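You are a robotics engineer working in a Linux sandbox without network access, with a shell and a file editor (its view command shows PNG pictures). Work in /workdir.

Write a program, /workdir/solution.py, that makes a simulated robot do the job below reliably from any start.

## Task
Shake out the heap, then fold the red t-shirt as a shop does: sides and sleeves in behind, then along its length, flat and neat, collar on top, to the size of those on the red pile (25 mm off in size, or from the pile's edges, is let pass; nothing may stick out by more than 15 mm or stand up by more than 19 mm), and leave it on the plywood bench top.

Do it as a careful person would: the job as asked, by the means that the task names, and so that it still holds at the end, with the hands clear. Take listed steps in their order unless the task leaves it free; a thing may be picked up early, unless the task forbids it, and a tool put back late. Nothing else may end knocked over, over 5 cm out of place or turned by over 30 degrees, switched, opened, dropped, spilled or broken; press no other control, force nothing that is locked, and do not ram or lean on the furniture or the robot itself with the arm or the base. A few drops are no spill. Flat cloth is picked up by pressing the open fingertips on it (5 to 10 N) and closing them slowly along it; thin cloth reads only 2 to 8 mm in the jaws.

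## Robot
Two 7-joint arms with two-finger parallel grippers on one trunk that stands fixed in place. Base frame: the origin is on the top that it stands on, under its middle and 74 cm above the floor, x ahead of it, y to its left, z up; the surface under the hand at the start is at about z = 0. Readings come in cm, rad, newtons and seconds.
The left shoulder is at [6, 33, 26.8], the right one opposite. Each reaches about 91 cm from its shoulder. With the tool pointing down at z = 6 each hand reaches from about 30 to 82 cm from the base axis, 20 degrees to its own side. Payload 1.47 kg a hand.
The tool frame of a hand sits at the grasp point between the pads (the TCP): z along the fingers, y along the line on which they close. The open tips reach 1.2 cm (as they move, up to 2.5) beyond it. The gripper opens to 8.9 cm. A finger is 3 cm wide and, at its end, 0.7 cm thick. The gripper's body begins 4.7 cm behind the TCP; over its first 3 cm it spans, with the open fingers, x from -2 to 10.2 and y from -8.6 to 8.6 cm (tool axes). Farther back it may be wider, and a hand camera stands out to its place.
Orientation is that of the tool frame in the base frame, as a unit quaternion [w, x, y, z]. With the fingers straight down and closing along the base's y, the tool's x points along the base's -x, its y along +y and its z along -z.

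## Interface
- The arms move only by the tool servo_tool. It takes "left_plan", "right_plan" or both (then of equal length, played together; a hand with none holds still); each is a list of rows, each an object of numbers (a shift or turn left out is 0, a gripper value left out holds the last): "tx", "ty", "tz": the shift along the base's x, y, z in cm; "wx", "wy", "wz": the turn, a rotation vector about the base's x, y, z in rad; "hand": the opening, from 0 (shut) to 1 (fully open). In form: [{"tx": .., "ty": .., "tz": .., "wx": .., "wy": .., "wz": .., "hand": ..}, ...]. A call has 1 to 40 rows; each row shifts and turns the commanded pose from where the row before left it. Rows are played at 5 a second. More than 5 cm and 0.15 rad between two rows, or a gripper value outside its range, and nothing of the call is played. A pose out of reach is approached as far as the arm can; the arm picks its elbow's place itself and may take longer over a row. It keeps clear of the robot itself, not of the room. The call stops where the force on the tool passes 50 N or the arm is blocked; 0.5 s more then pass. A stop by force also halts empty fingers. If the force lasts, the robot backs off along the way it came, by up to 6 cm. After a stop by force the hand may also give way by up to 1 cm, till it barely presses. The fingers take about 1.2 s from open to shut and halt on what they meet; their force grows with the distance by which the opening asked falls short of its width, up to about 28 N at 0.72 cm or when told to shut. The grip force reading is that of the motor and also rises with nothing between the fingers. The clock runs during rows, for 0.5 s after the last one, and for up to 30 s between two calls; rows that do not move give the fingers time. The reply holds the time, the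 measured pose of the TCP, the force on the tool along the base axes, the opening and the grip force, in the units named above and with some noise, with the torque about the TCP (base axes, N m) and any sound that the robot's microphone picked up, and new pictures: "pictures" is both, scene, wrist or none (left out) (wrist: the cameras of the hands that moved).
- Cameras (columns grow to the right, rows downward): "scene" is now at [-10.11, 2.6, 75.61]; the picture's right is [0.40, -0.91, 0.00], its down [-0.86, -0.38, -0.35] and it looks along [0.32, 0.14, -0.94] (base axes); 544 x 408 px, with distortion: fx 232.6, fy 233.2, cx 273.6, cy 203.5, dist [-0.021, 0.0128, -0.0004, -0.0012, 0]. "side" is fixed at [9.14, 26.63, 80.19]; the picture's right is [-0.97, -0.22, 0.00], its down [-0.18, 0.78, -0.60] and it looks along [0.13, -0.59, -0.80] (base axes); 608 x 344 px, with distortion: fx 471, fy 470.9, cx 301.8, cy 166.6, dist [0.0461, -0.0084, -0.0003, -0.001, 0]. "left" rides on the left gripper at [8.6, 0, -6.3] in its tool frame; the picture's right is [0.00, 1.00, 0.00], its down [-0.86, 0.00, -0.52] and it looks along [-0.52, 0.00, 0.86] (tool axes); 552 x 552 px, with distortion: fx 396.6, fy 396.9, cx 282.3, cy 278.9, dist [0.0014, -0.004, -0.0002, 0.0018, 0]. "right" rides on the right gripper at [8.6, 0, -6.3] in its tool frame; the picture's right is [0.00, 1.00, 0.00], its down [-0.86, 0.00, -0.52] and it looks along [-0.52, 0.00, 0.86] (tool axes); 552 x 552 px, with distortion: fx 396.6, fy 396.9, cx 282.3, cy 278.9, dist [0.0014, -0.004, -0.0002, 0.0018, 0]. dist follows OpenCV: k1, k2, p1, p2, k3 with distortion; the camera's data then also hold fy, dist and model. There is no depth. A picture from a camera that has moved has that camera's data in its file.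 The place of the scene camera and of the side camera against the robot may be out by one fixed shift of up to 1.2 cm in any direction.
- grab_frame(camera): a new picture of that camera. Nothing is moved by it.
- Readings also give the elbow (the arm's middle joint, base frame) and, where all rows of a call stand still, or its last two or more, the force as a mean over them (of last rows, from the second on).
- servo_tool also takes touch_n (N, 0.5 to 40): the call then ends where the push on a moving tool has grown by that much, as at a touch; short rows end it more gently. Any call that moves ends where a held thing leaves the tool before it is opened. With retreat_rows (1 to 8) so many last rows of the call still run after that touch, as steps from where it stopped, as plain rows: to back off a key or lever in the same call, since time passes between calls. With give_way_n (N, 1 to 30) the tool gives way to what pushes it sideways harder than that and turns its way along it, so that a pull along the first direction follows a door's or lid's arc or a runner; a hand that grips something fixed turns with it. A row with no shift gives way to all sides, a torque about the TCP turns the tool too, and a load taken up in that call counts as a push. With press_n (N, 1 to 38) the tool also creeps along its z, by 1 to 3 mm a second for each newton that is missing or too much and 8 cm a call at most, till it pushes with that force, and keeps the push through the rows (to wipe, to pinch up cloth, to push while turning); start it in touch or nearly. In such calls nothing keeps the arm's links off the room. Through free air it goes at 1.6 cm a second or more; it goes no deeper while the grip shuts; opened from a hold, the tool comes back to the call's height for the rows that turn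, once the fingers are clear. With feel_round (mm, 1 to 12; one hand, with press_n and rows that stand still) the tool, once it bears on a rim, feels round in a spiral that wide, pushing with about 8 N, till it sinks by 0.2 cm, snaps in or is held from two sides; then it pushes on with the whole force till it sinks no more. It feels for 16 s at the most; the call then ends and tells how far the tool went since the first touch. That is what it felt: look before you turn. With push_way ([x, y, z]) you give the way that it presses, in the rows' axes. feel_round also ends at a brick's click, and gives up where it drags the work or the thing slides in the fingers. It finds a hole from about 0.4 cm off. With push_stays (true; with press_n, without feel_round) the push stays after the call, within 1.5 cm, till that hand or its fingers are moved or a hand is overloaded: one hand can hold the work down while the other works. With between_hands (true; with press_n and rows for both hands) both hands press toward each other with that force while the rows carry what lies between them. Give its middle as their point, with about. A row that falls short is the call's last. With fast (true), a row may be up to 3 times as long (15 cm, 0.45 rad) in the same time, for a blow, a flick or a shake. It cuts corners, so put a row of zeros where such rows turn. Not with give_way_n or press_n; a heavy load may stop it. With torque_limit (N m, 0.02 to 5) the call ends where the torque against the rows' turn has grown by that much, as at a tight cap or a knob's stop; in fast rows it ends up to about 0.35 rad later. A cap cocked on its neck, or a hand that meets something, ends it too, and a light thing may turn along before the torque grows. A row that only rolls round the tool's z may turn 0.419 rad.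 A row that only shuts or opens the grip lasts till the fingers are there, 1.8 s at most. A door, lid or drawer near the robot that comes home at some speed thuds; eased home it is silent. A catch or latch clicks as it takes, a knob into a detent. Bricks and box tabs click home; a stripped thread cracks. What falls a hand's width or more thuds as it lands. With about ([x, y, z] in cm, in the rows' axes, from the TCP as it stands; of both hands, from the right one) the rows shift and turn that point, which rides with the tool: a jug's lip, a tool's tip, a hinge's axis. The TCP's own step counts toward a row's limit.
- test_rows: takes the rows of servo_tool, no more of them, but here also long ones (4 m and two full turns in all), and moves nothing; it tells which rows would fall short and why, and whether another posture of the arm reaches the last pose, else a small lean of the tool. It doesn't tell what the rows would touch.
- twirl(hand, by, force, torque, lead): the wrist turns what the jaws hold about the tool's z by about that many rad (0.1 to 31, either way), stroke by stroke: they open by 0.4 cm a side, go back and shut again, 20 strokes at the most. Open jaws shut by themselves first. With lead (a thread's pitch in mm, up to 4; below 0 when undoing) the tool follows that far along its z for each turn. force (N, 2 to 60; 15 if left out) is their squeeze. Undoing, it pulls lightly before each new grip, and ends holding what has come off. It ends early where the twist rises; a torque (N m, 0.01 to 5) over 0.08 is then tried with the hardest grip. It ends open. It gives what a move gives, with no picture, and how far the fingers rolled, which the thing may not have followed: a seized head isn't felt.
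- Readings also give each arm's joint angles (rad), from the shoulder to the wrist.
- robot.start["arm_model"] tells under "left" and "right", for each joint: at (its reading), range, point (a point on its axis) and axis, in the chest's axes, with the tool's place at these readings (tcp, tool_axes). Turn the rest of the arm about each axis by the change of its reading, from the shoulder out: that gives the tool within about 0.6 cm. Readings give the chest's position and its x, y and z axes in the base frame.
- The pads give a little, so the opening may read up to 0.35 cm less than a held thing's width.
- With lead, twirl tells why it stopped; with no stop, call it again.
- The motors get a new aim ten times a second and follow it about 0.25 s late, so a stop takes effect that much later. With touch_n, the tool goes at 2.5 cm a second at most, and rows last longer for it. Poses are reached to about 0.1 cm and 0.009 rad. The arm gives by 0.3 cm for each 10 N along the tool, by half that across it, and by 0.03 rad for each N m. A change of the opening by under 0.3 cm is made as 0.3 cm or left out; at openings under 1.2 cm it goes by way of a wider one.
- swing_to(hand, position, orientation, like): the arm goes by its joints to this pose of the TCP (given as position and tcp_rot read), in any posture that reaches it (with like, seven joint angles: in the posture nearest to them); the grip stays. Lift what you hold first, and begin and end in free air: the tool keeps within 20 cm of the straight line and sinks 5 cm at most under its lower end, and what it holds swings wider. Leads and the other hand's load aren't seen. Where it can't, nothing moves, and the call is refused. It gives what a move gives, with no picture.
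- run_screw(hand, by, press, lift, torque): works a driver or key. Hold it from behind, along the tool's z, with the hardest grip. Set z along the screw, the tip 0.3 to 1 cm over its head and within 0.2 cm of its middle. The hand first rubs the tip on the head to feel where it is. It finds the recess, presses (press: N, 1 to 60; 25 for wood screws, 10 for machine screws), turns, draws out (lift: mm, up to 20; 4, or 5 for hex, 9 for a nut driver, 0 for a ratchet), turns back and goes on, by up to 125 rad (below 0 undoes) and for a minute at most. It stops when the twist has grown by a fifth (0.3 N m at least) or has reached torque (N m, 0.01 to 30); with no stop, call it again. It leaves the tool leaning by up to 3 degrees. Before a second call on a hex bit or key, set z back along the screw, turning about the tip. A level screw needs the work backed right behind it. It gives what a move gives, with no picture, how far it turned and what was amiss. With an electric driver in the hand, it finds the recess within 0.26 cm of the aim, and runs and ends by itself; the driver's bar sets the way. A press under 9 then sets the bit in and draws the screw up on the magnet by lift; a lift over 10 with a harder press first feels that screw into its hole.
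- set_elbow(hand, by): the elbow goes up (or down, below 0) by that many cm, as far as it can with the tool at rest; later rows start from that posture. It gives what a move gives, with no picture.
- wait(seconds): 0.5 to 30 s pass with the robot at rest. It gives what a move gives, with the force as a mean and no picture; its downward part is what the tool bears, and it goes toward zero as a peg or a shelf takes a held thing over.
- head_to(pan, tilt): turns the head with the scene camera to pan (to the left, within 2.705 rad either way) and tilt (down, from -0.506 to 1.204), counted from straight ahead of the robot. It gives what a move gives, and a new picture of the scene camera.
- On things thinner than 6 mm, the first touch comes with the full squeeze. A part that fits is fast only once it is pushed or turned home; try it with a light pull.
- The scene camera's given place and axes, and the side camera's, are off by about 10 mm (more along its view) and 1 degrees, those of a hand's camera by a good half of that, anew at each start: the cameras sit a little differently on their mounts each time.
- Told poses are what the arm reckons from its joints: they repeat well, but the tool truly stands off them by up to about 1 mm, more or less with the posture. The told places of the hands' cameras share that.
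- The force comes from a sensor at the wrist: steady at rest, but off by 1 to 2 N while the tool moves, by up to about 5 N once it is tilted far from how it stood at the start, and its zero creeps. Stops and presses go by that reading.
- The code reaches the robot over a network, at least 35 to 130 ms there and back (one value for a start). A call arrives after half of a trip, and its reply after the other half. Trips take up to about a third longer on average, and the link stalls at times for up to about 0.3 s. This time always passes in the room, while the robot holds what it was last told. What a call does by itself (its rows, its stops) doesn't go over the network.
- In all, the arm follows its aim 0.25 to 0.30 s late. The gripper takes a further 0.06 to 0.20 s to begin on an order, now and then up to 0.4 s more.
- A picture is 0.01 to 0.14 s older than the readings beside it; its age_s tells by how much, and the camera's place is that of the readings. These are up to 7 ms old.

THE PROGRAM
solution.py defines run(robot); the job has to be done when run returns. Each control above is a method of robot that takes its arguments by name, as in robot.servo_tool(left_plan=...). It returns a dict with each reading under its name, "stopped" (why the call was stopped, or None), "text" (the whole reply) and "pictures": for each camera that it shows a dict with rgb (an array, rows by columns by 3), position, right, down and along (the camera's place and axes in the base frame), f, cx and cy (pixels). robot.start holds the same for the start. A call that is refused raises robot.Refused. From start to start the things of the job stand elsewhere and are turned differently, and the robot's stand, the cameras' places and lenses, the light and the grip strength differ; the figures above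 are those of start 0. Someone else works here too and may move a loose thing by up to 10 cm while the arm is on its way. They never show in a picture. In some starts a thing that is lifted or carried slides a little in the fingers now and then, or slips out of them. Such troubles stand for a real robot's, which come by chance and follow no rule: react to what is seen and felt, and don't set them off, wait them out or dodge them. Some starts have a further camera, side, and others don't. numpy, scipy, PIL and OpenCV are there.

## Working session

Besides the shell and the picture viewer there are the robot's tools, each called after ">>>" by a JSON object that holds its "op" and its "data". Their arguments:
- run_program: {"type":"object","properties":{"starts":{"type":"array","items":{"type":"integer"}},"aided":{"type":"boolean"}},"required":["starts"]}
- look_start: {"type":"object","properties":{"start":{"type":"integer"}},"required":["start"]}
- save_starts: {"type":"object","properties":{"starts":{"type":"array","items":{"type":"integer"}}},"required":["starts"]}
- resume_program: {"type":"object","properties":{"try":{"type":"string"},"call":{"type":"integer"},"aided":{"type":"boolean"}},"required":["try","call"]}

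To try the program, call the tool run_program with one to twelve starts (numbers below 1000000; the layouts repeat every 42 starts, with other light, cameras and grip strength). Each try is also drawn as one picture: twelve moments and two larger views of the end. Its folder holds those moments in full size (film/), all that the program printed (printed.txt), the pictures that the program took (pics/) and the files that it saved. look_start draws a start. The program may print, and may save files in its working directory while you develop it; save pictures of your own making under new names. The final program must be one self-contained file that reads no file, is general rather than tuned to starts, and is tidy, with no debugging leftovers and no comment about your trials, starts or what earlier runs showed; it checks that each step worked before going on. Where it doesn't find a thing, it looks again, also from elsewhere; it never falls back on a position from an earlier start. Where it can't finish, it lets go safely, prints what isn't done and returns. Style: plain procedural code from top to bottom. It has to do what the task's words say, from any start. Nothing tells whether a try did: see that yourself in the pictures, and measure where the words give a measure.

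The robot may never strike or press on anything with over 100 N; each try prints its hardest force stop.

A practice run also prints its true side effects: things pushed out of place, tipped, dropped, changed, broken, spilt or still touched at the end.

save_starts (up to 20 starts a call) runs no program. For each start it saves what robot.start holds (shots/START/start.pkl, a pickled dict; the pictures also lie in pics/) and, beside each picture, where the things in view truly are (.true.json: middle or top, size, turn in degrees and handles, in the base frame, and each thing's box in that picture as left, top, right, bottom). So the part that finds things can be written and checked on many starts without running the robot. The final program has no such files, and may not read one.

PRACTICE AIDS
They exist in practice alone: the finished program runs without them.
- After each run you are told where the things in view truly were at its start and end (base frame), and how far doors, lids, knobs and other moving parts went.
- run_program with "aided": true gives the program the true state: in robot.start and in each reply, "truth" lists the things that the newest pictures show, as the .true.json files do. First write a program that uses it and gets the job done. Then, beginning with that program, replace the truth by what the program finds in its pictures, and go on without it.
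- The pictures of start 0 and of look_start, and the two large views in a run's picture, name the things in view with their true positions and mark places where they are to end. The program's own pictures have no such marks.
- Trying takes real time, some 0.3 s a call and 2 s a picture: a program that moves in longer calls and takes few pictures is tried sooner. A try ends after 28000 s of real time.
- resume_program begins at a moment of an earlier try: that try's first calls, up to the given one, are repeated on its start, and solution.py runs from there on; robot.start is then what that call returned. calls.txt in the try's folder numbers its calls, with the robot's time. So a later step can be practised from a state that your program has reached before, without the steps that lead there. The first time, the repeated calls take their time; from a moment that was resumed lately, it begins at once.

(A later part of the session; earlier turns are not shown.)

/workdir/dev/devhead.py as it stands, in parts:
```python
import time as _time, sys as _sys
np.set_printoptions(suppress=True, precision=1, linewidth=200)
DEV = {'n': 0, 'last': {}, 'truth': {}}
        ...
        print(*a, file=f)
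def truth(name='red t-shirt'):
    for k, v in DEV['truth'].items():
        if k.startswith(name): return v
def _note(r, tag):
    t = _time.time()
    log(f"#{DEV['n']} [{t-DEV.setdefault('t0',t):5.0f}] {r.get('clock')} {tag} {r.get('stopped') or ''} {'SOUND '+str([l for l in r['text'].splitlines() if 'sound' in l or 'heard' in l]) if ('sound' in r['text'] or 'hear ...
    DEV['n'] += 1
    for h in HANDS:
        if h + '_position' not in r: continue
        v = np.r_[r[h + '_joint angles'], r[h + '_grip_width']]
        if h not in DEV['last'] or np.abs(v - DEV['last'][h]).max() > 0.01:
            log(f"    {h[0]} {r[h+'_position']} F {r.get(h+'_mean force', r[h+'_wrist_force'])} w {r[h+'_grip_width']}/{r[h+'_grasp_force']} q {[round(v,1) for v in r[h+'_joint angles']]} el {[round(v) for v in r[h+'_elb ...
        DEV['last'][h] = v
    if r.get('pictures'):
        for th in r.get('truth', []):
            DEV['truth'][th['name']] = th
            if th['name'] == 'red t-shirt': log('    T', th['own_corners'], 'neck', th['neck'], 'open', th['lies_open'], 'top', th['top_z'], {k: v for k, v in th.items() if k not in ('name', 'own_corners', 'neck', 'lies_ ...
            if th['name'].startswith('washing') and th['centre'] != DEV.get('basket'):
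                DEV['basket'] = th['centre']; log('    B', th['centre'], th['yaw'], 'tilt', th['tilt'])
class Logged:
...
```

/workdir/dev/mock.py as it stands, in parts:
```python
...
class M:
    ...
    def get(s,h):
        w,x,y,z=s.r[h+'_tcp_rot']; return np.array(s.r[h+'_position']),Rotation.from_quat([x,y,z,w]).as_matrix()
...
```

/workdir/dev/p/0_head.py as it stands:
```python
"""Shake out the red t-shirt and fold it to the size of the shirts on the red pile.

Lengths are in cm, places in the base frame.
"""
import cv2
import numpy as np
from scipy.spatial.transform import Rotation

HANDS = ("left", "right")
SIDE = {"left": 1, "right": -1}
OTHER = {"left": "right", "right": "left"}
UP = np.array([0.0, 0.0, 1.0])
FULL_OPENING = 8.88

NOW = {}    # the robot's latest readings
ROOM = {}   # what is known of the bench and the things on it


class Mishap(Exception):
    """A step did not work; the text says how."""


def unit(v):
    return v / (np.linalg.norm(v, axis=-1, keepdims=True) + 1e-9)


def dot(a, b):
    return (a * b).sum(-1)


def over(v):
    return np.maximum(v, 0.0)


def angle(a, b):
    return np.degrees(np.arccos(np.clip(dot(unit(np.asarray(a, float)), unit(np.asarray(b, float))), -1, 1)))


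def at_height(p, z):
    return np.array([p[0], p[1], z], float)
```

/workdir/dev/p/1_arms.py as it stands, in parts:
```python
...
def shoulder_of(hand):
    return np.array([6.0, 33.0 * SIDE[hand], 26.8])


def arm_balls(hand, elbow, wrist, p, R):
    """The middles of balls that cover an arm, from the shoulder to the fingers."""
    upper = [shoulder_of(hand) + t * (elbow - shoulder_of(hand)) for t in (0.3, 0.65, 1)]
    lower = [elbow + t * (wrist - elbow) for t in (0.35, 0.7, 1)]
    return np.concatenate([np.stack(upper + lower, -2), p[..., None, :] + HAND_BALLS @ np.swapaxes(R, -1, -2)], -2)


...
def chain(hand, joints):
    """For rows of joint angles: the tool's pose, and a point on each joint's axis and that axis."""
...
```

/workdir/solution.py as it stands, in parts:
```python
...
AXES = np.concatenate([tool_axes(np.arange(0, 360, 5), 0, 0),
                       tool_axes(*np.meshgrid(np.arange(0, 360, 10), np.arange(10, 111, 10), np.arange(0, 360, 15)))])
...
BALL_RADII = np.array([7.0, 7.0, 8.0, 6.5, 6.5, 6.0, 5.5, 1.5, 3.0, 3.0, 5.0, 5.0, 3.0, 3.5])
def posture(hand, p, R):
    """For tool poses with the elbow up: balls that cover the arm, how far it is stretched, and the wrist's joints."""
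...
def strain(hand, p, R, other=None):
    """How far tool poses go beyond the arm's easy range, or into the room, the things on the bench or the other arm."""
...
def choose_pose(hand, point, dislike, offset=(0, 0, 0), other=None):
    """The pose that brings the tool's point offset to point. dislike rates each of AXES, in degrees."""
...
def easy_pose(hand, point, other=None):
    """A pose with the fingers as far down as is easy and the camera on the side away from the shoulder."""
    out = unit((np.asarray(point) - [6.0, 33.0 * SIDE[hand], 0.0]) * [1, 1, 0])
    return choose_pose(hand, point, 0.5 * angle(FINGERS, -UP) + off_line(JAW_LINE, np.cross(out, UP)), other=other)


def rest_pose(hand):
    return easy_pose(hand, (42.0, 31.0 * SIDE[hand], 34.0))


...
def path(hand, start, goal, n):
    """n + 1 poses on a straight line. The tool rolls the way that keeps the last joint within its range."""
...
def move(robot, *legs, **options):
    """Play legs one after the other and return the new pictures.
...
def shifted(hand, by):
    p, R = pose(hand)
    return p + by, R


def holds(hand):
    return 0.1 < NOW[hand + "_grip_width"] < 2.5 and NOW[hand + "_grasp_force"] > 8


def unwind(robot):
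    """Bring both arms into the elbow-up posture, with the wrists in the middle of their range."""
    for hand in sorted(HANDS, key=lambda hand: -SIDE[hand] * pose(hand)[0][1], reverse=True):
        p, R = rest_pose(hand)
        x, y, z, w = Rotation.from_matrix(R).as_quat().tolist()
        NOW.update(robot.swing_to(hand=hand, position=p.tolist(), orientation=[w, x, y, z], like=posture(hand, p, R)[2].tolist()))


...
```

View /workdir/dev/t.png

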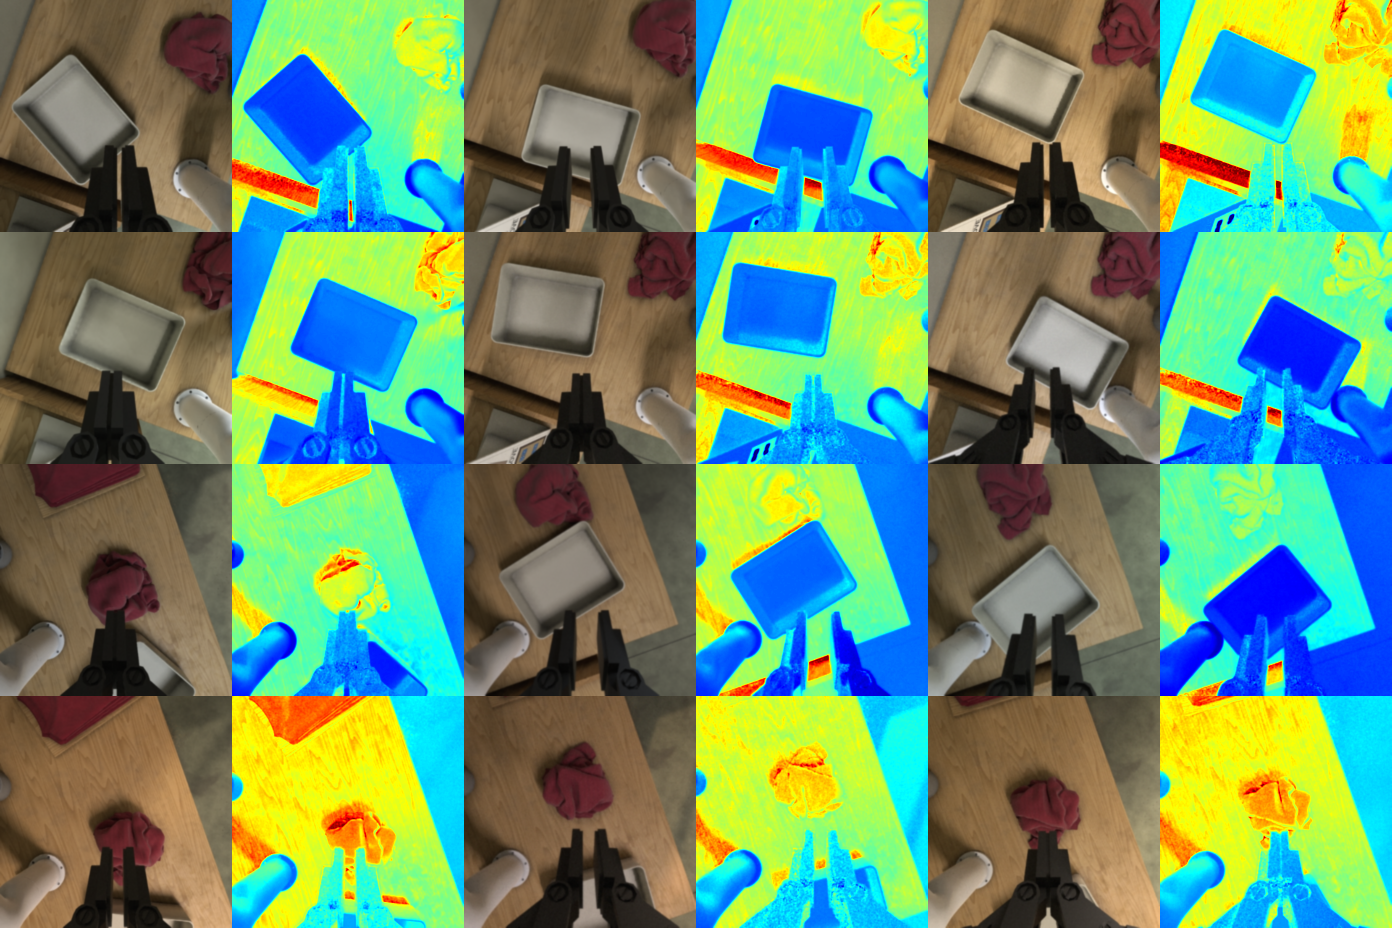

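```bash
cd /workdir/dev/p && cat > 2_eyes.py <<'E'

# ---------------------------------------------------------------- seeing

LENS = np.array([8.6, 0.0, -6.3])             # a hand camera's place in its tool frame
GAZE = AXES @ np.array([-0.33, 0.0, 0.94])    # the middle of what it sees ahead of the fingers


def view_pose(hand, eye, target, other=None):
    return choose_pose(hand, eye, 2 * angle(GAZE, np.subtract(target, eye)), LENS, other)


def camera_axes(picture):
    return np.array([picture["right"], picture["down"], picture["along"]], float)


def camera_matrix(picture):
    return np.array([[picture["f"], 0, picture["cx"]], [0, picture.get("fy", picture["f"]), picture["cy"]], [0, 0, 1.0]])


def project(picture, points):
    seen = (np.asarray(points, float) - picture["position"]) @ camera_axes(picture).T
    x, y = (np.clip(seen[..., k] / np.maximum(seen[..., 2], 1e-3), -2, 2) for k in (0, 1))
    k1, k2, p1, p2, k3 = picture.get("dist", np.zeros(5))
    r2 = x * x + y * y
    gain = 1 + r2 * (k1 + r2 * (k2 + r2 * k3))
    bent = np.stack([x * gain + 2 * p1 * x * y + p2 * (r2 + 2 * x * x), y * gain + p1 * (r2 + 2 * y * y) + 2 * p2 * x * y], -1)
    K = camera_matrix(picture)
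    return bent * [K[0, 0], K[1, 1]] + K[:2, 2]


def rays(picture, pixels):
    flat = cv2.undistortPoints(np.asarray(pixels, float).reshape(-1, 1, 2), camera_matrix(picture),
                               np.asarray(picture.get("dist", np.zeros(5)), float)).reshape(-1, 2)
    return unit(np.c_[flat, np.ones(len(flat))] @ camera_axes(picture))


def behind_robot(picture):
    """The pixels of a picture that the robot covers."""
    if "covered" in picture:
        return picture["covered"]
    covered = np.zeros(picture["rgb"].shape[:2], np.uint8)
    readings = picture["readings"]
    balls = [((4.0 - 0.15 * z, 0.0, z), 4.5) for z in range(0, 60, 4)]
    for hand in HANDS:
        p, R, points, _ = chain(hand, np.array([readings[hand + "_joint angles"]]))
        arm = list(zip(arm_balls(hand, points[:, 3], points[:, 5], p, R)[0], np.minimum(BALL_RADII, 7.0) + 0.5))
        balls += [(at_height(shoulder_of(hand), z), 7.0) for z in range(2, 28, 5)] + (arm[:5] if hand == picture["name"] else arm)
    for middle, radius in balls:
        seen = camera_axes(picture) @ (np.asarray(middle) - picture["position"])
        if seen[2] > max(radius, 0.55 * np.linalg.norm(seen)):
            size = picture["f"] * radius / seen[2] * np.sqrt(np.linalg.norm(seen) / seen[2])
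            cv2.circle(covered, project(picture, middle).astype(int).tolist(), int(size), 1, -1)
    if picture["name"] in HANDS:
        half = readings[picture["name"] + "_grip_width"] / 22
        side = np.array([[half + 0.10, 0.10], [half + 0.20, 0.45], [half + 0.38, 0.75]])
        outline = np.r_[side, side[::-1] * [-1, 1]] * picture["f"] + [picture["cx"], picture["cy"]]
        cv2.fillPoly(covered, [outline.astype(np.int32)], 1)
    picture["covered"] = covered > 0
    return picture["covered"]


def log_colours(picture):
    if "colours" not in picture:
        picture["colours"] = np.log(cv2.GaussianBlur(picture["rgb"].astype(np.float32), (0, 0), 0.8) + 4)
    return picture["colours"]


def cleaned(mask, size=3):
    return cv2.morphologyEx(mask.astype(np.uint8), cv2.MORPH_OPEN, cv2.getStructuringElement(cv2.MORPH_ELLIPSE, (size, size)))


def red(picture):
    return cv2.morphologyEx(cleaned(log_colours(picture) @ [1, -1.55, 0.55] > 0.4), cv2.MORPH_CLOSE, np.ones((3, 3), np.uint8))


def warmth(picture):
    return log_colours(picture) @ [1, 0, -1]


def grey(picture):
    return cleaned(warmth(picture) < ROOM["wood"][picture["name"]] - 0.27, 5)


def brightness(picture):
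    return log_colours(picture) @ [0.6, 0.3, 0.1]


def grid(xs, ys, z):
    return np.stack(np.broadcast_arrays(np.asarray(xs, float)[:, None], np.asarray(ys, float), z), -1)


def sample(picture, values, points):
    """A picture's values at a grid of points in the room; NaN where a point is not in view."""
    uv = project(picture, points).astype(np.float32)
    values = np.where(behind_robot(picture), np.nan, values).astype(np.float32)
    return cv2.remap(values, uv[..., 0], uv[..., 1], cv2.INTER_LINEAR, borderValue=np.nan)


def merged(pictures, quality, points):
    """The mean of a quality, such as red, over the pictures that show each point."""
    layers = np.array([sample(picture, quality(picture), points) for picture in pictures])
    count = np.isfinite(layers).sum(0)
    return np.where(count > 0, np.nansum(layers, 0) / np.maximum(count, 1), np.nan)


def blobs(mask, least):
    """The connected parts of a mask that have at least so many cells, the largest first."""
    count, labels, stats, _ = cv2.connectedComponentsWithStats(mask.astype(np.uint8), connectivity=4)
    return [labels == k for k in 1 + np.argsort(-stats[1:, 4]) if stats[k, 4] >= least]


def rectangle(points):
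    """The smallest rectangle round level points: its middle, long axis, length, width and corners."""
    box = cv2.boxPoints(cv2.minAreaRect(np.asarray(points)[:, :2].astype(np.float32))).astype(float)
    long, short = sorted((box[1] - box[0], box[2] - box[1]), key=np.linalg.norm, reverse=True)
    return {"middle": at_height(box.mean(0), 0), "axis": at_height(unit(long), 0), "length": np.linalg.norm(long),
            "width": np.linalg.norm(short), "corners": box}


def set_box(name, points, top, margin=0.0):
    """Note something that the arms have to keep clear of."""
    ROOM["boxes"][name] = at_height(points.min(0) - margin, -10.0), at_height(points.max(0) + margin, top)

E
cat > 3_survey.py <<'E'

# ---------------------------------------------------------------- the bench and the things on it

def look_round(robot, height):
    """Pictures of the whole bench from the hands' cameras."""
    pictures = []
    for eye, target in (((50, 24), (34, 8)), ((48, 32), (24, 55)), ((50, 33), (52, 72)), ((52, 26), (68, 16))):
        leg = {hand: view_pose(hand, (eye[0], eye[1] * SIDE[hand], height), (target[0], target[1] * SIDE[hand], 0)) for hand in HANDS}
        pictures += move(robot, dict(leg, open=dict.fromkeys(HANDS, 0.0), rows=6), pictures="wrist").values()
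    return pictures


def open_ahead(pictures, far):
    """Whether two pictures agree on a floor beyond the bench's far edge; if not, a wall is taken to stand there."""
    floor = grid(np.arange(far + 25, far + 90), np.arange(-40, 40), -74.0)
    layers = [sample(picture, brightness(picture), floor) for picture in pictures]
    layers = [cv2.GaussianBlur(layer, (7, 7), 1.5) - cv2.blur(layer, (11, 11)) for layer in layers]
    both = np.isfinite(layers[0] + layers[1])
    log('  floor', both.sum(), np.corrcoef(layers[0][both], layers[1][both])[0, 1].round(2), layers[0][both].std().round(4))  # DEV
    return both.sum() > 500 and np.corrcoef(layers[0][both], layers[1][both])[0, 1] > 0.5


def find_things(pictures):
    """Note the bench's edges, and return roughly where the heap, the pile and the basket (or None) are."""
    ROOM["wood"] = {picture["name"]: np.percentile(warmth(picture)[:320][red(picture)[:320] == 0], 65) for picture in pictures[:2]}
    points = grid(np.arange(-10, 90, 0.5), np.arange(-110, 110, 0.5), 0.0)
    x, y = points[..., 0], points[..., 1]
    greys, reds = merged(pictures, grey, points), merged(pictures, red, points)
    top = blobs(cleaned(greys < 0.3, 7), 4000)
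    if not top:
        raise Mishap("the bench was not seen")
    far = np.percentile(np.where(top[0], x, 0).max(0)[abs(y[0]) < 40], 60)
    ends = np.percentile(y[top[0] & (x > far - 9) & (x < far - 2)], [0.5, 99.5])
    ROOM.update(far=far, ends=ends, open_ahead=open_ahead(pictures[-2:], far))
    ROOM["low"][1], ROOM["high"][1] = ends
    ROOM["high"][0] = far + 40 if ROOM["open_ahead"] else far - 0.5
    on_bench = (x < far - 1.5) & (y > ends[0] + 1) & (y < ends[1] - 1)
    cloths = [points[blob] for blob in blobs(cleaned((reds > 0.5) & on_bench, 7), 800)[:2]]
    if len(cloths) < 2:
        raise Mishap("the heap and the pile were not both seen")
    heap, pile = sorted(cloths, key=len)
    baskets = blobs(cleaned((greys > 0.9) & on_bench & (x > 13), 21), 800)
    DEV['maps'] = greys, reds  # DEV
    return heap, pile, points[baskets[0]] if baskets else None


def top_of(pictures, quality, near, heights):
    """The rectangle of a thing's top, at the one of the heights where the pictures agree best on its outline."""
    xs, ys = near[0] + np.arange(-30, 30, 0.3), near[1] + np.arange(-26, 26, 0.3)
    masks = []
    for picture in pictures:
        bench = grid([-10, ROOM["far"] - 1], ROOM["ends"] + [1, -1], 0.0)
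        rows, columns = np.indices(picture["rgb"].shape[:2])[:, ::4, ::4]
        ray = rays(picture, np.stack([columns, rows], -1))
        foot = picture["position"] - ray * picture["position"][2] / np.minimum(ray[:, 2:], -0.01)
        inside = ((foot >= bench[0, 0]) & (foot <= bench[1, 1]))[:, :2].all(1).reshape(rows.shape)
        inside = cv2.resize(inside.astype(np.uint8), picture["rgb"].shape[1::-1], interpolation=cv2.INTER_NEAREST)
        masks.append(np.where(inside | (quality is red), quality(picture), np.nan))
    layers = [np.array([sample(picture, mask, grid(xs, ys, z)) for picture, mask in zip(pictures, masks)]) for z in heights]
    best = int(np.argmin([np.nanmean(abs(layer[0] - layer[-1])) for layer in layers]))
    parts = blobs(cleaned((layers[best] > 0.5).any(0) & ~(layers[best] < 0.5).any(0), 11), 3000)
    if not parts:
        raise Mishap("a thing on the bench was not seen from close by")
    points = grid(xs, ys, heights[best])
    part = min(parts, key=lambda part: np.linalg.norm(points[part].mean(0)[:2] - near[:2]))
    return dict(rectangle(points[part]), top=heights[best])


def look_closely(robot, near, quality, heights):
    """Measure a flat-topped thing from two places above it."""
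    hand = "left" if near[1] > 0 else "right"
    outward = unit((near - shoulder_of(hand)) * [1, 1, 0])
    eye = at_height(near + outward * max(8.0, 46.0 - np.linalg.norm((near - shoulder_of(hand))[:2])), 54.0)
    p, R = view_pose(hand, eye, at_height(near, 5.0))
    aside = 6.0 * np.cross(UP, outward)
    pictures = [move(robot, {hand: (p + way, R), "open": {hand: 0.0}, "rows": 4}, pictures="wrist")[hand] for way in (aside, -aside)]
    move(robot, {hand: rest_pose(hand)})
    return top_of(pictures, quality, near, heights)


def survey(robot):
    for height in (56.0, 62.0, 50.0):
        try:
            heap, pile, basket = find_things(look_round(robot, height))
            break
        except Mishap as mishap:
            print(f"Looking again: {mishap}.")
    else:
        raise Mishap("the things on the bench were not found")
    log('  bench', ROOM['far'], ROOM['ends'], ROOM['open_ahead'], 'heap', heap.mean(0), len(heap), 'pile', pile.mean(0), len(pile), 'basket', None if basket is None else basket.mean(0))  # DEV
    pile_side = int(pile[:, 1].mean() > heap[:, 1].mean())
    beyond = ROOM["ends"][1 - pile_side] + np.array([4.0, 60.0]) * (1 - 2 * pile_side)
    set_box("beyond", np.c_[[-20.0, 90.0], beyond], 6.0)
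    set_box("further", np.c_[[-20.0, 90.0], beyond + 10 * (1 - 2 * pile_side)], 45.0)
    ROOM["high" if pile_side == 0 else "low"][1] = beyond[1]
    set_box("heap", heap, 15.0, 1.0)
    ROOM["heap"] = heap.mean(0)
    ROOM["pile"] = look_closely(robot, pile.mean(0), red, np.arange(1.0, 10.0, 0.4))
    set_box("pile", ROOM["pile"]["corners"], ROOM["pile"]["top"], 1.0)
    ROOM["basket"] = None if basket is None else look_closely(robot, basket.mean(0), grey, np.arange(4.0, 14.0, 0.4))
    log('  pile', {k: np.round(v, 1) for k, v in ROOM['pile'].items() if k != 'corners'}, '\n  basket', {k: np.round(v, 2) for k, v in ROOM['basket'].items() if k != 'corners'}, '\n ', [(t['centre'], t['yaw']) for t in (truth('folded'), truth('washing')) if t])  # DEV


# ---------------------------------------------------------------- making room

def basket_way(basket, foot, goal):
    """Where the basket's foot goes on a way round the front of the bench, just above what lies beneath."""
    half = np.ptp(basket["corners"], axis=0) / 2
    front = max(ROOM["far"] - half[0] - 3.0, foot[0], goal[0])
    corners = np.array([foot[:2], [front, foot[1]], [front, goal[1]], goal[:2]])
    along = np.r_[0, np.cumsum(np.linalg.norm(np.diff(corners, axis=0), axis=1))]
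    steps = np.linspace(0, along[-1], int(along[-1] / 5.0) + 2)
    way = np.c_[np.interp(steps, along, corners[:, 0]), np.interp(steps, along, corners[:, 1]), np.full(len(steps), 1.5)]
    for name in ("pile", "heap"):
        low, high = ROOM["boxes"][name]
        above = ((way[:, :2] + half > low[:2]) & (way[:, :2] - half < high[:2])).all(1)
        for step in steps[above]:
            way[:, 2] = np.maximum(way[:, 2], high[2] + 1.7 - over(abs(steps - step) - 5.0))
    return way


def carry_basket(robot, basket, level, goal):
    """Take the basket, which stands at height level, by its rim and set the middle of its foot on goal."""
    foot = at_height(basket["middle"], level)
    way = np.r_[[foot], basket_way(basket, foot, goal), [goal + 1.2 * UP]]
    across = np.cross(UP, basket["axis"])
    choices = []
    for hand, side, turn in np.ndindex(2, 2, 2):
        hand, rim, jaws = HANDS[hand], (1 - 2 * side) * across, (1 - 2 * turn) * across
        R = np.array([np.cross(UP, jaws), jaws, -UP]).T
        places = way + rim * (basket["width"] / 2 - 0.6) + (basket["top"] - level - 1.8) * UP
        axes = np.broadcast_to(R, (len(way), 3, 3))
        cost = strain(hand, places, axes).max() + 0.2 * abs(posture(hand, places, axes)[2][:, 6]).max()
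        choices.append((cost, hand, places, R))
    cost, hand, places, R = min(choices, key=lambda choice: choice[0])
    log('  basket choices', [round(c[0], 1) for c in choices], 'heights', way[:, 2])  # DEV
    aside = easy_pose(OTHER[hand], (40.0, -38.0 * SIDE[hand], 62.0))
    move(robot, {hand: (places[0] + 14 * UP, R), OTHER[hand]: aside, "open": {hand: 5.0}}, {hand: (places[0], R), "step": 4.0})
    move(robot, {"open": {hand: 0.0}})
    if not holds(hand):
        raise Mishap("the basket's rim was missed")
    move(robot, *[{hand: (p, R), "step": 7.5} for p in places[1:-1]], {hand: (places[-1], R), "step": 3.0})
    move(robot, {hand: shifted(hand, -2.4 * UP), "step": 0.5}, touch_n=4.0)
    move(robot, {"open": {hand: 5.0}, "rows": 3}, {hand: shifted(hand, 14 * UP), "step": 6.0})
    return hand

E
cat > ../x_survey.py <<'E'

def run(robot):
    robot = Logged(robot)
    NOW.update(robot.start)
    ROOM.update(arms=robot.start["arm_model"], low=np.array([-20., -60, -0.5]), high=np.array([66., 51, 200]), boxes={'pole': (np.array([-12., -4, 0]), np.array([6., 4, 80]))})
    unwind(robot)
    survey(robot)
    basket, pile = ROOM['basket'], ROOM['pile']
    carry_basket(robot, basket, 0.0, at_height(pile['middle'], pile['top']))
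    move(robot, {h: rest_pose(h) for h in HANDS})
    parked = look_closely(robot, pile['middle'], grey, np.array([basket['top'] + pile['top']]))
    log('  parked', {k: np.round(v, 2) for k, v in parked.items() if k != 'corners'})
    carry_basket(robot, parked, pile['top'], basket['middle'])
    move(robot, {h: rest_pose(h) for h in HANDS}, pictures='both')
E
cd /workdir; cat > dev/mk.sh <<'E'
#!/bin/bash
# dev/mk.sh tail.py  -> solution.py with the dev logging
cd /workdir; cat dev/p/0_head.py dev/devhead.py dev/p/[1-8]_*.py "$@" > solution.py
E
chmod +x dev/mk.sh; dev/mk.sh dev/x_survey.py
cat > dev/replay.py <<'E'
"""load pictures of a run as the program sees them"""
import json,re,ast,cv2,numpy as np,pickle,os,glob,sys
os.makedirs('/tmp/mock',exist_ok=True); _src=open('/workdir/solution.py').read(); os.chdir('/tmp/mock')
exec(_src)
log=print
def open_run(d):
    d=glob.glob('/workdir/runs/'+d)[0]; st=int(d.split('start')[1].split('_')[0])
    start=pickle.load(open(f'/workdir/shots/{st%42}/start.pkl','rb'))
    NOW.update(start); ROOM.update(arms=start['arm_model'],low=np.array([-20., -60, -0.5]), high=np.array([66., 51, 200]), boxes={})
    calls=[]; cur=dict(start,pictures=None)
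    for l in open(d+'/log.txt'):
        if l.startswith('#'):
            cur=dict(cur); cur['tag']=l.strip(); cur['notes']=[]; calls.append(cur); continue
        m=re.match(r'    ([lr]) (\[.*?\]) F (\[.*?\]) w (.*?)/(.*?) q (\[.*?\]) el (\[.*?\])',l)
        if m:
            h='left' if m[1]=='l' else 'right'
            cur[h+'_position']=ast.literal_eval(m[2]); cur[h+'_grip_width']=float(m[4]); cur[h+'_joint angles']=ast.literal_eval(m[6])
        elif l.startswith('    T '):
            m=re.match(r'    T (\[.*?\]\]) neck (\[.*?\]) open (\S+) top (\S+)',l); cur['T']=np.array(ast.literal_eval(m[1])); cur['neck']=np.array(ast.literal_eval(m[2])); cur['open']=float(m[3])
        else: cur['notes'].append(l.rstrip())
    pics=[]
    for f in sorted(glob.glob(d+'/pics/*.png')):
        j=json.load(open(f[:-4]+'.json')); n,name=os.path.basename(f)[:-4].split('_'); j=j.get('camera',j)
        p={k:(np.array(v) if isinstance(v,list) else v) for k,v in j.items()}
        p.update(rgb=cv2.imread(f)[...,::-1].copy(),name=name,n=int(n),file=f,readings=calls[min(max(int(n)-OFF,0),len(calls)-1)]); pics.append(p)
    return calls,pics
OFF=1
E
cat runs/008_start1/pics/004_left.json; head -12 runs/008_start1/calls.txt | cut -c1-150; ls runs/008_start1/pics | tr '\n' ' '
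```

```text
{"position": [35.97, 22.08, 56.08], "right": [-0.9398, -0.3417, -0.0041], "down": [-0.3417, 0.9397, 0.0181], "along": [-0.0023, 0.0184, -0.9998], "f": 396.6, "cx": 282.3, "cy": 278.9, "fy": 396.9, "dist": [0.0014, -0.004, -0.0002, 0.0018, 0], "model": "radial", "age_s": 0.046}1 3.5 s swing_to
2 7.3 s swing_to
3 8.8 s servo_tool
4 10.4 s servo_tool
5 12.3 s servo_tool
6 14.9 s servo_tool
7 16.6 s head_to
8 18.5 s head_to
9 20.2 s servo_tool
10 22.5 s servo_tool
11 25.1 s servo_tool
12 28.1 s servo_tool
000_left.json 000_left.png 000_right.json 000_right.png 000_scene.json 000_scene.png 000_side.json 000_side.png 004_left.json 004_left.png 004_right.json 004_right.png 005_left.json 005_left.png 005_right.json 005_right.png 006_left.json 006_left.png 006_right.json 006_right.png 007_left.json 007_left.png 007_right.json 007_right.png 009_scene.json 009_scene.png 010_scene.json 010_scene.png 011_left.json 011_left.png 011_right.json 011_right.png 012_left.json 012_left.png 012_right.json 012_right.png 016_right.json 016_right.png 019_right.json 019_right.png 019_scene.json 019_scene.png 020_right.json 020_right.png 020_scene.json 020_scene.png 024_right.json 024_right.png 032_right.json 032_right.png 032_scene.json 032_scene.png 
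```

```bash
cd /workdir; python3 - <<'E'
s=open('dev/devhead.py').read()
s=s.replace("import time as _time, sys as _sys","import time as _time, sys as _sys, pickle as _pickle")
s=s.replace("    DEV['n'] += 1\n","""    with open('calls.pkl', 'ab') as f:
        _pickle.dump(dict({k: v for k, v in r.items() if k != 'pictures'}, n=DEV['n'], tag=tag, pictures={c: {k: v for k, v in p.items() if k != 'rgb'} for c, p in (r.get('pictures') or {}).items()},
                          ROOM=dict(ROOM) if r.get('pictures') else None), f)
    DEV['n'] += 1
""")
open('dev/devhead.py','w').write(s)
E
cat > dev/replay.py <<'E'
"""load pictures of a run as the program sees them: calls = open_run('009_start1'); calls[n]['pictures'][cam]"""
import json,re,ast,cv2,numpy as np,pickle,os,glob,sys
os.makedirs('/tmp/mock',exist_ok=True); _src=open('/workdir/solution.py').read(); os.chdir('/tmp/mock')
exec(_src)
log=print
def open_run(d,load=True):
    d=d if d.startswith('/') else '/workdir/runs/'+d
    calls=[]
    with open(d+'/calls.pkl','rb') as f:
        while True:
            try: calls.append(pickle.load(f))
            except Exception: break
    files={c:sorted(glob.glob(d+f'/pics/*_{c}.png')) for c in ('left','right','scene','side')}
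    cur={}
    for r in calls:
        cur=dict(cur,**{k:v for k,v in r.items() if k not in('pictures','ROOM')})
        r['T']=next((t for t in r.get('truth',[]) if t['name']=='red t-shirt'),None)
        for c,p in r['pictures'].items():
            f=files[c].pop(0) if files[c] else None
            p.update(name=c,readings=cur,file=f,n=r['n'])
            if load and f: p['rgb']=cv2.imread(f)[...,::-1].copy()
    NOW.update(calls[0]); ROOM.clear(); ROOM.update([r['ROOM'] for r in calls if r['ROOM'] is not None][-1])
    return calls
def at_call(calls,n):
    for r in calls[:n+1]: NOW.update({k:v for k,v in r.items() if k not in('pictures','ROOM')})
def sheet(ims,cols,out='/workdir/dev/t.png',scale=1):
    ims=[cv2.resize(i,None,fx=scale,fy=scale,interpolation=cv2.INTER_AREA if scale<1 else cv2.INTER_CUBIC) for i in ims]
    h=max(i.shape[0] for i in ims); w=max(i.shape[1] for i in ims); rows=(len(ims)+cols-1)//cols
    o=np.zeros((rows*h,cols*w,3),np.uint8)
    for k,im in enumerate(ims):
        if im.ndim==2: im=np.dstack([im]*3)
        y=k//cols*h;x=k%cols*w;o[y:y+im.shape[0],x:x+im.shape[1]]=im
    cv2.imwrite(out,o[...,::-1])
def label(im,t,y=14):
    im=np.ascontiguousarray(im); cv2.putText(im,str(t),(3,y),0,0.5,(255,255,0),1); return im
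E
cat > dev/patch_survey.py <<'E'
def _rect(t,top):
    c=np.array(t['centre'][:2]); a=np.radians(t['yaw']); u=np.array([np.cos(a),np.sin(a)]); v=np.array([-u[1],u[0]])
    P=np.array([c+i*t['size'][0]/2*u+j*t['size'][1]/2*v for i in(-1,1) for j in(-1,1)])
    return dict(rectangle(P),top=top)
_b=_rect(truth_of:=next(t for k,t in ROBOT.th.items() if k.startswith('washing')),8.5) if any(k.startswith('washing') for k in ROBOT.th) else _rect({'centre':[40,22,0],'yaw':5,'size':[30,23]},8.5)
_p=_rect(next(t for k,t in ROBOT.th.items() if k.startswith('folded')),4.7)
def find_things(pictures):
    b=ROBOT.bench; ROOM.update(far=b[0]+39,ends=np.array([b[1]-69,b[1]+69]),open_ahead=ROBOT.B)
    ROOM["low"][1], ROOM["high"][1] = ROOM['ends']; ROOM["high"][0] = ROOM['far'] + (40 if ROBOT.B else -0.5)
    c=np.array(ROBOT.th['red t-shirt']['centre'])
    return np.array([c+[-12,-12,0],c+[12,12,0]]),np.c_[_p['corners'],[0]*4],np.c_[_b['corners'],[0]*4]
def top_of(pictures,quality,near,heights):
    if quality is red: return _p
    if len(heights)>1: return _b
    d=_p['middle']-_b['middle']; return dict(_b,middle=_p['middle'],corners=_b['corners']+d[:2],top=13.2)
E
dev/mk.sh dev/x_survey.py; for s in 0 1 2 15 17 21 28 5 6 11 19 23 25 39; do python3 dev/mock.py $s /workdir/dev/patch_survey.py 2>&1 | tail -3; echo == $s; grep -A1 '!!\|plan ' /tmp/mock/log.txt | grep -v '^--' | cut -c1-120; done; grep "choices\|^#" /tmp/mock/log.txt
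```

```text
    else: warn(h+' farwall',(B[:,0]+rad).max()-(s.bench[0]+39),i); warn(h+' sidewall',(s.bench[1]-69)-(B[:,1]-rad-1).min(),i)
                             ~~~~~~^~~~
ValueError: operands could not be broadcast together with shapes (15,) (14,) 
== 0
    else: warn(h+' farwall',(B[:,0]+rad).max()-(s.bench[0]+39),i); warn(h+' sidewall',(s.bench[1]-69)-(B[:,1]-rad-1).min(),i)
                             ~~~~~~^~~~
ValueError: operands could not be broadcast together with shapes (15,) (14,) 
== 1
    else: warn(h+' farwall',(B[:,0]+rad).max()-(s.bench[0]+39),i); warn(h+' sidewall',(s.bench[1]-69)-(B[:,1]-rad-1).min(),i)
                             ~~~~~~^~~~
ValueError: operands could not be broadcast together with shapes (15,) (14,) 
== 2
    else: warn(h+' farwall',(B[:,0]+rad).max()-(s.bench[0]+39),i); warn(h+' sidewall',(s.bench[1]-69)-(B[:,1]-rad-1).min(),i)
                             ~~~~~~^~~~
ValueError: operands could not be broadcast together with shapes (15,) (14,) 
== 15
    else: warn(h+' farwall',(B[:,0]+rad).max()-(s.bench[0]+39),i); warn(h+' sidewall',(s.bench[1]-69)-(B[:,1]-rad-1).min(),i)
                             ~~~~~~^~~~
ValueError: operands could not be broadcast together with shapes (15,) (14,) 
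== 17
    else: warn(h+' farwall',(B[:,0]+rad).max()-(s.bench[0]+39),i); warn(h+' sidewall',(s.bench[1]-69)-(B[:,1]-rad-1).min(),i)
                             ~~~~~~^~~~
ValueError: operands could not be broadcast together with shapes (15,) (14,) 
== 21
    else: warn(h+' farwall',(B[:,0]+rad).max()-(s.bench[0]+39),i); warn(h+' sidewall',(s.bench[1]-69)-(B[:,1]-rad-1).min(),i)
                             ~~~~~~^~~~
ValueError: operands could not be broadcast together with shapes (15,) (14,) 
== 28
    if s.B: warn(h+' backwall',-10.5-el[0],i); warn(h+' sidewall',(B[:,1]+rad+1).max()-(s.bench[1]+69),i)
                                                                   ~~~~~~^~~~
ValueError: operands could not be broadcast together with shapes (15,) (14,) 
== 5
    if s.B: warn(h+' backwall',-10.5-el[0],i); warn(h+' sidewall',(B[:,1]+rad+1).max()-(s.bench[1]+69),i)
                                                                   ~~~~~~^~~~
ValueError: operands could not be broadcast together with shapes (15,) (14,) 
== 6
    if s.B: warn(h+' backwall',-10.5-el[0],i); warn(h+' sidewall',(B[:,1]+rad+1).max()-(s.bench[1]+69),i)
                                                                   ~~~~~~^~~~
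ValueError: operands could not be broadcast together with shapes (15,) (14,) 
== 11
    if s.B: warn(h+' backwall',-10.5-el[0],i); warn(h+' sidewall',(B[:,1]+rad+1).max()-(s.bench[1]+69),i)
                                                                   ~~~~~~^~~~
ValueError: operands could not be broadcast together with shapes (15,) (14,) 
== 19
    if s.B: warn(h+' backwall',-10.5-el[0],i); warn(h+' sidewall',(B[:,1]+rad+1).max()-(s.bench[1]+69),i)
                                                                   ~~~~~~^~~~
ValueError: operands could not be broadcast together with shapes (15,) (14,) 
== 23
    if s.B: warn(h+' backwall',-10.5-el[0],i); warn(h+' sidewall',(B[:,1]+rad+1).max()-(s.bench[1]+69),i)
                                                                   ~~~~~~^~~~
ValueError: operands could not be broadcast together with shapes (15,) (14,) 
== 25
    if s.B: warn(h+' backwall',-10.5-el[0],i); warn(h+' sidewall',(B[:,1]+rad+1).max()-(s.bench[1]+69),i)
                                                                   ~~~~~~^~~~
ValueError: operands could not be broadcast together with shapes (15,) (14,) 
== 39
#0 [    0] 0.0 start  
#1 [    0] 3.5 swing_to unwind  
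#2 [    0] 7.0 swing_to unwind  
```

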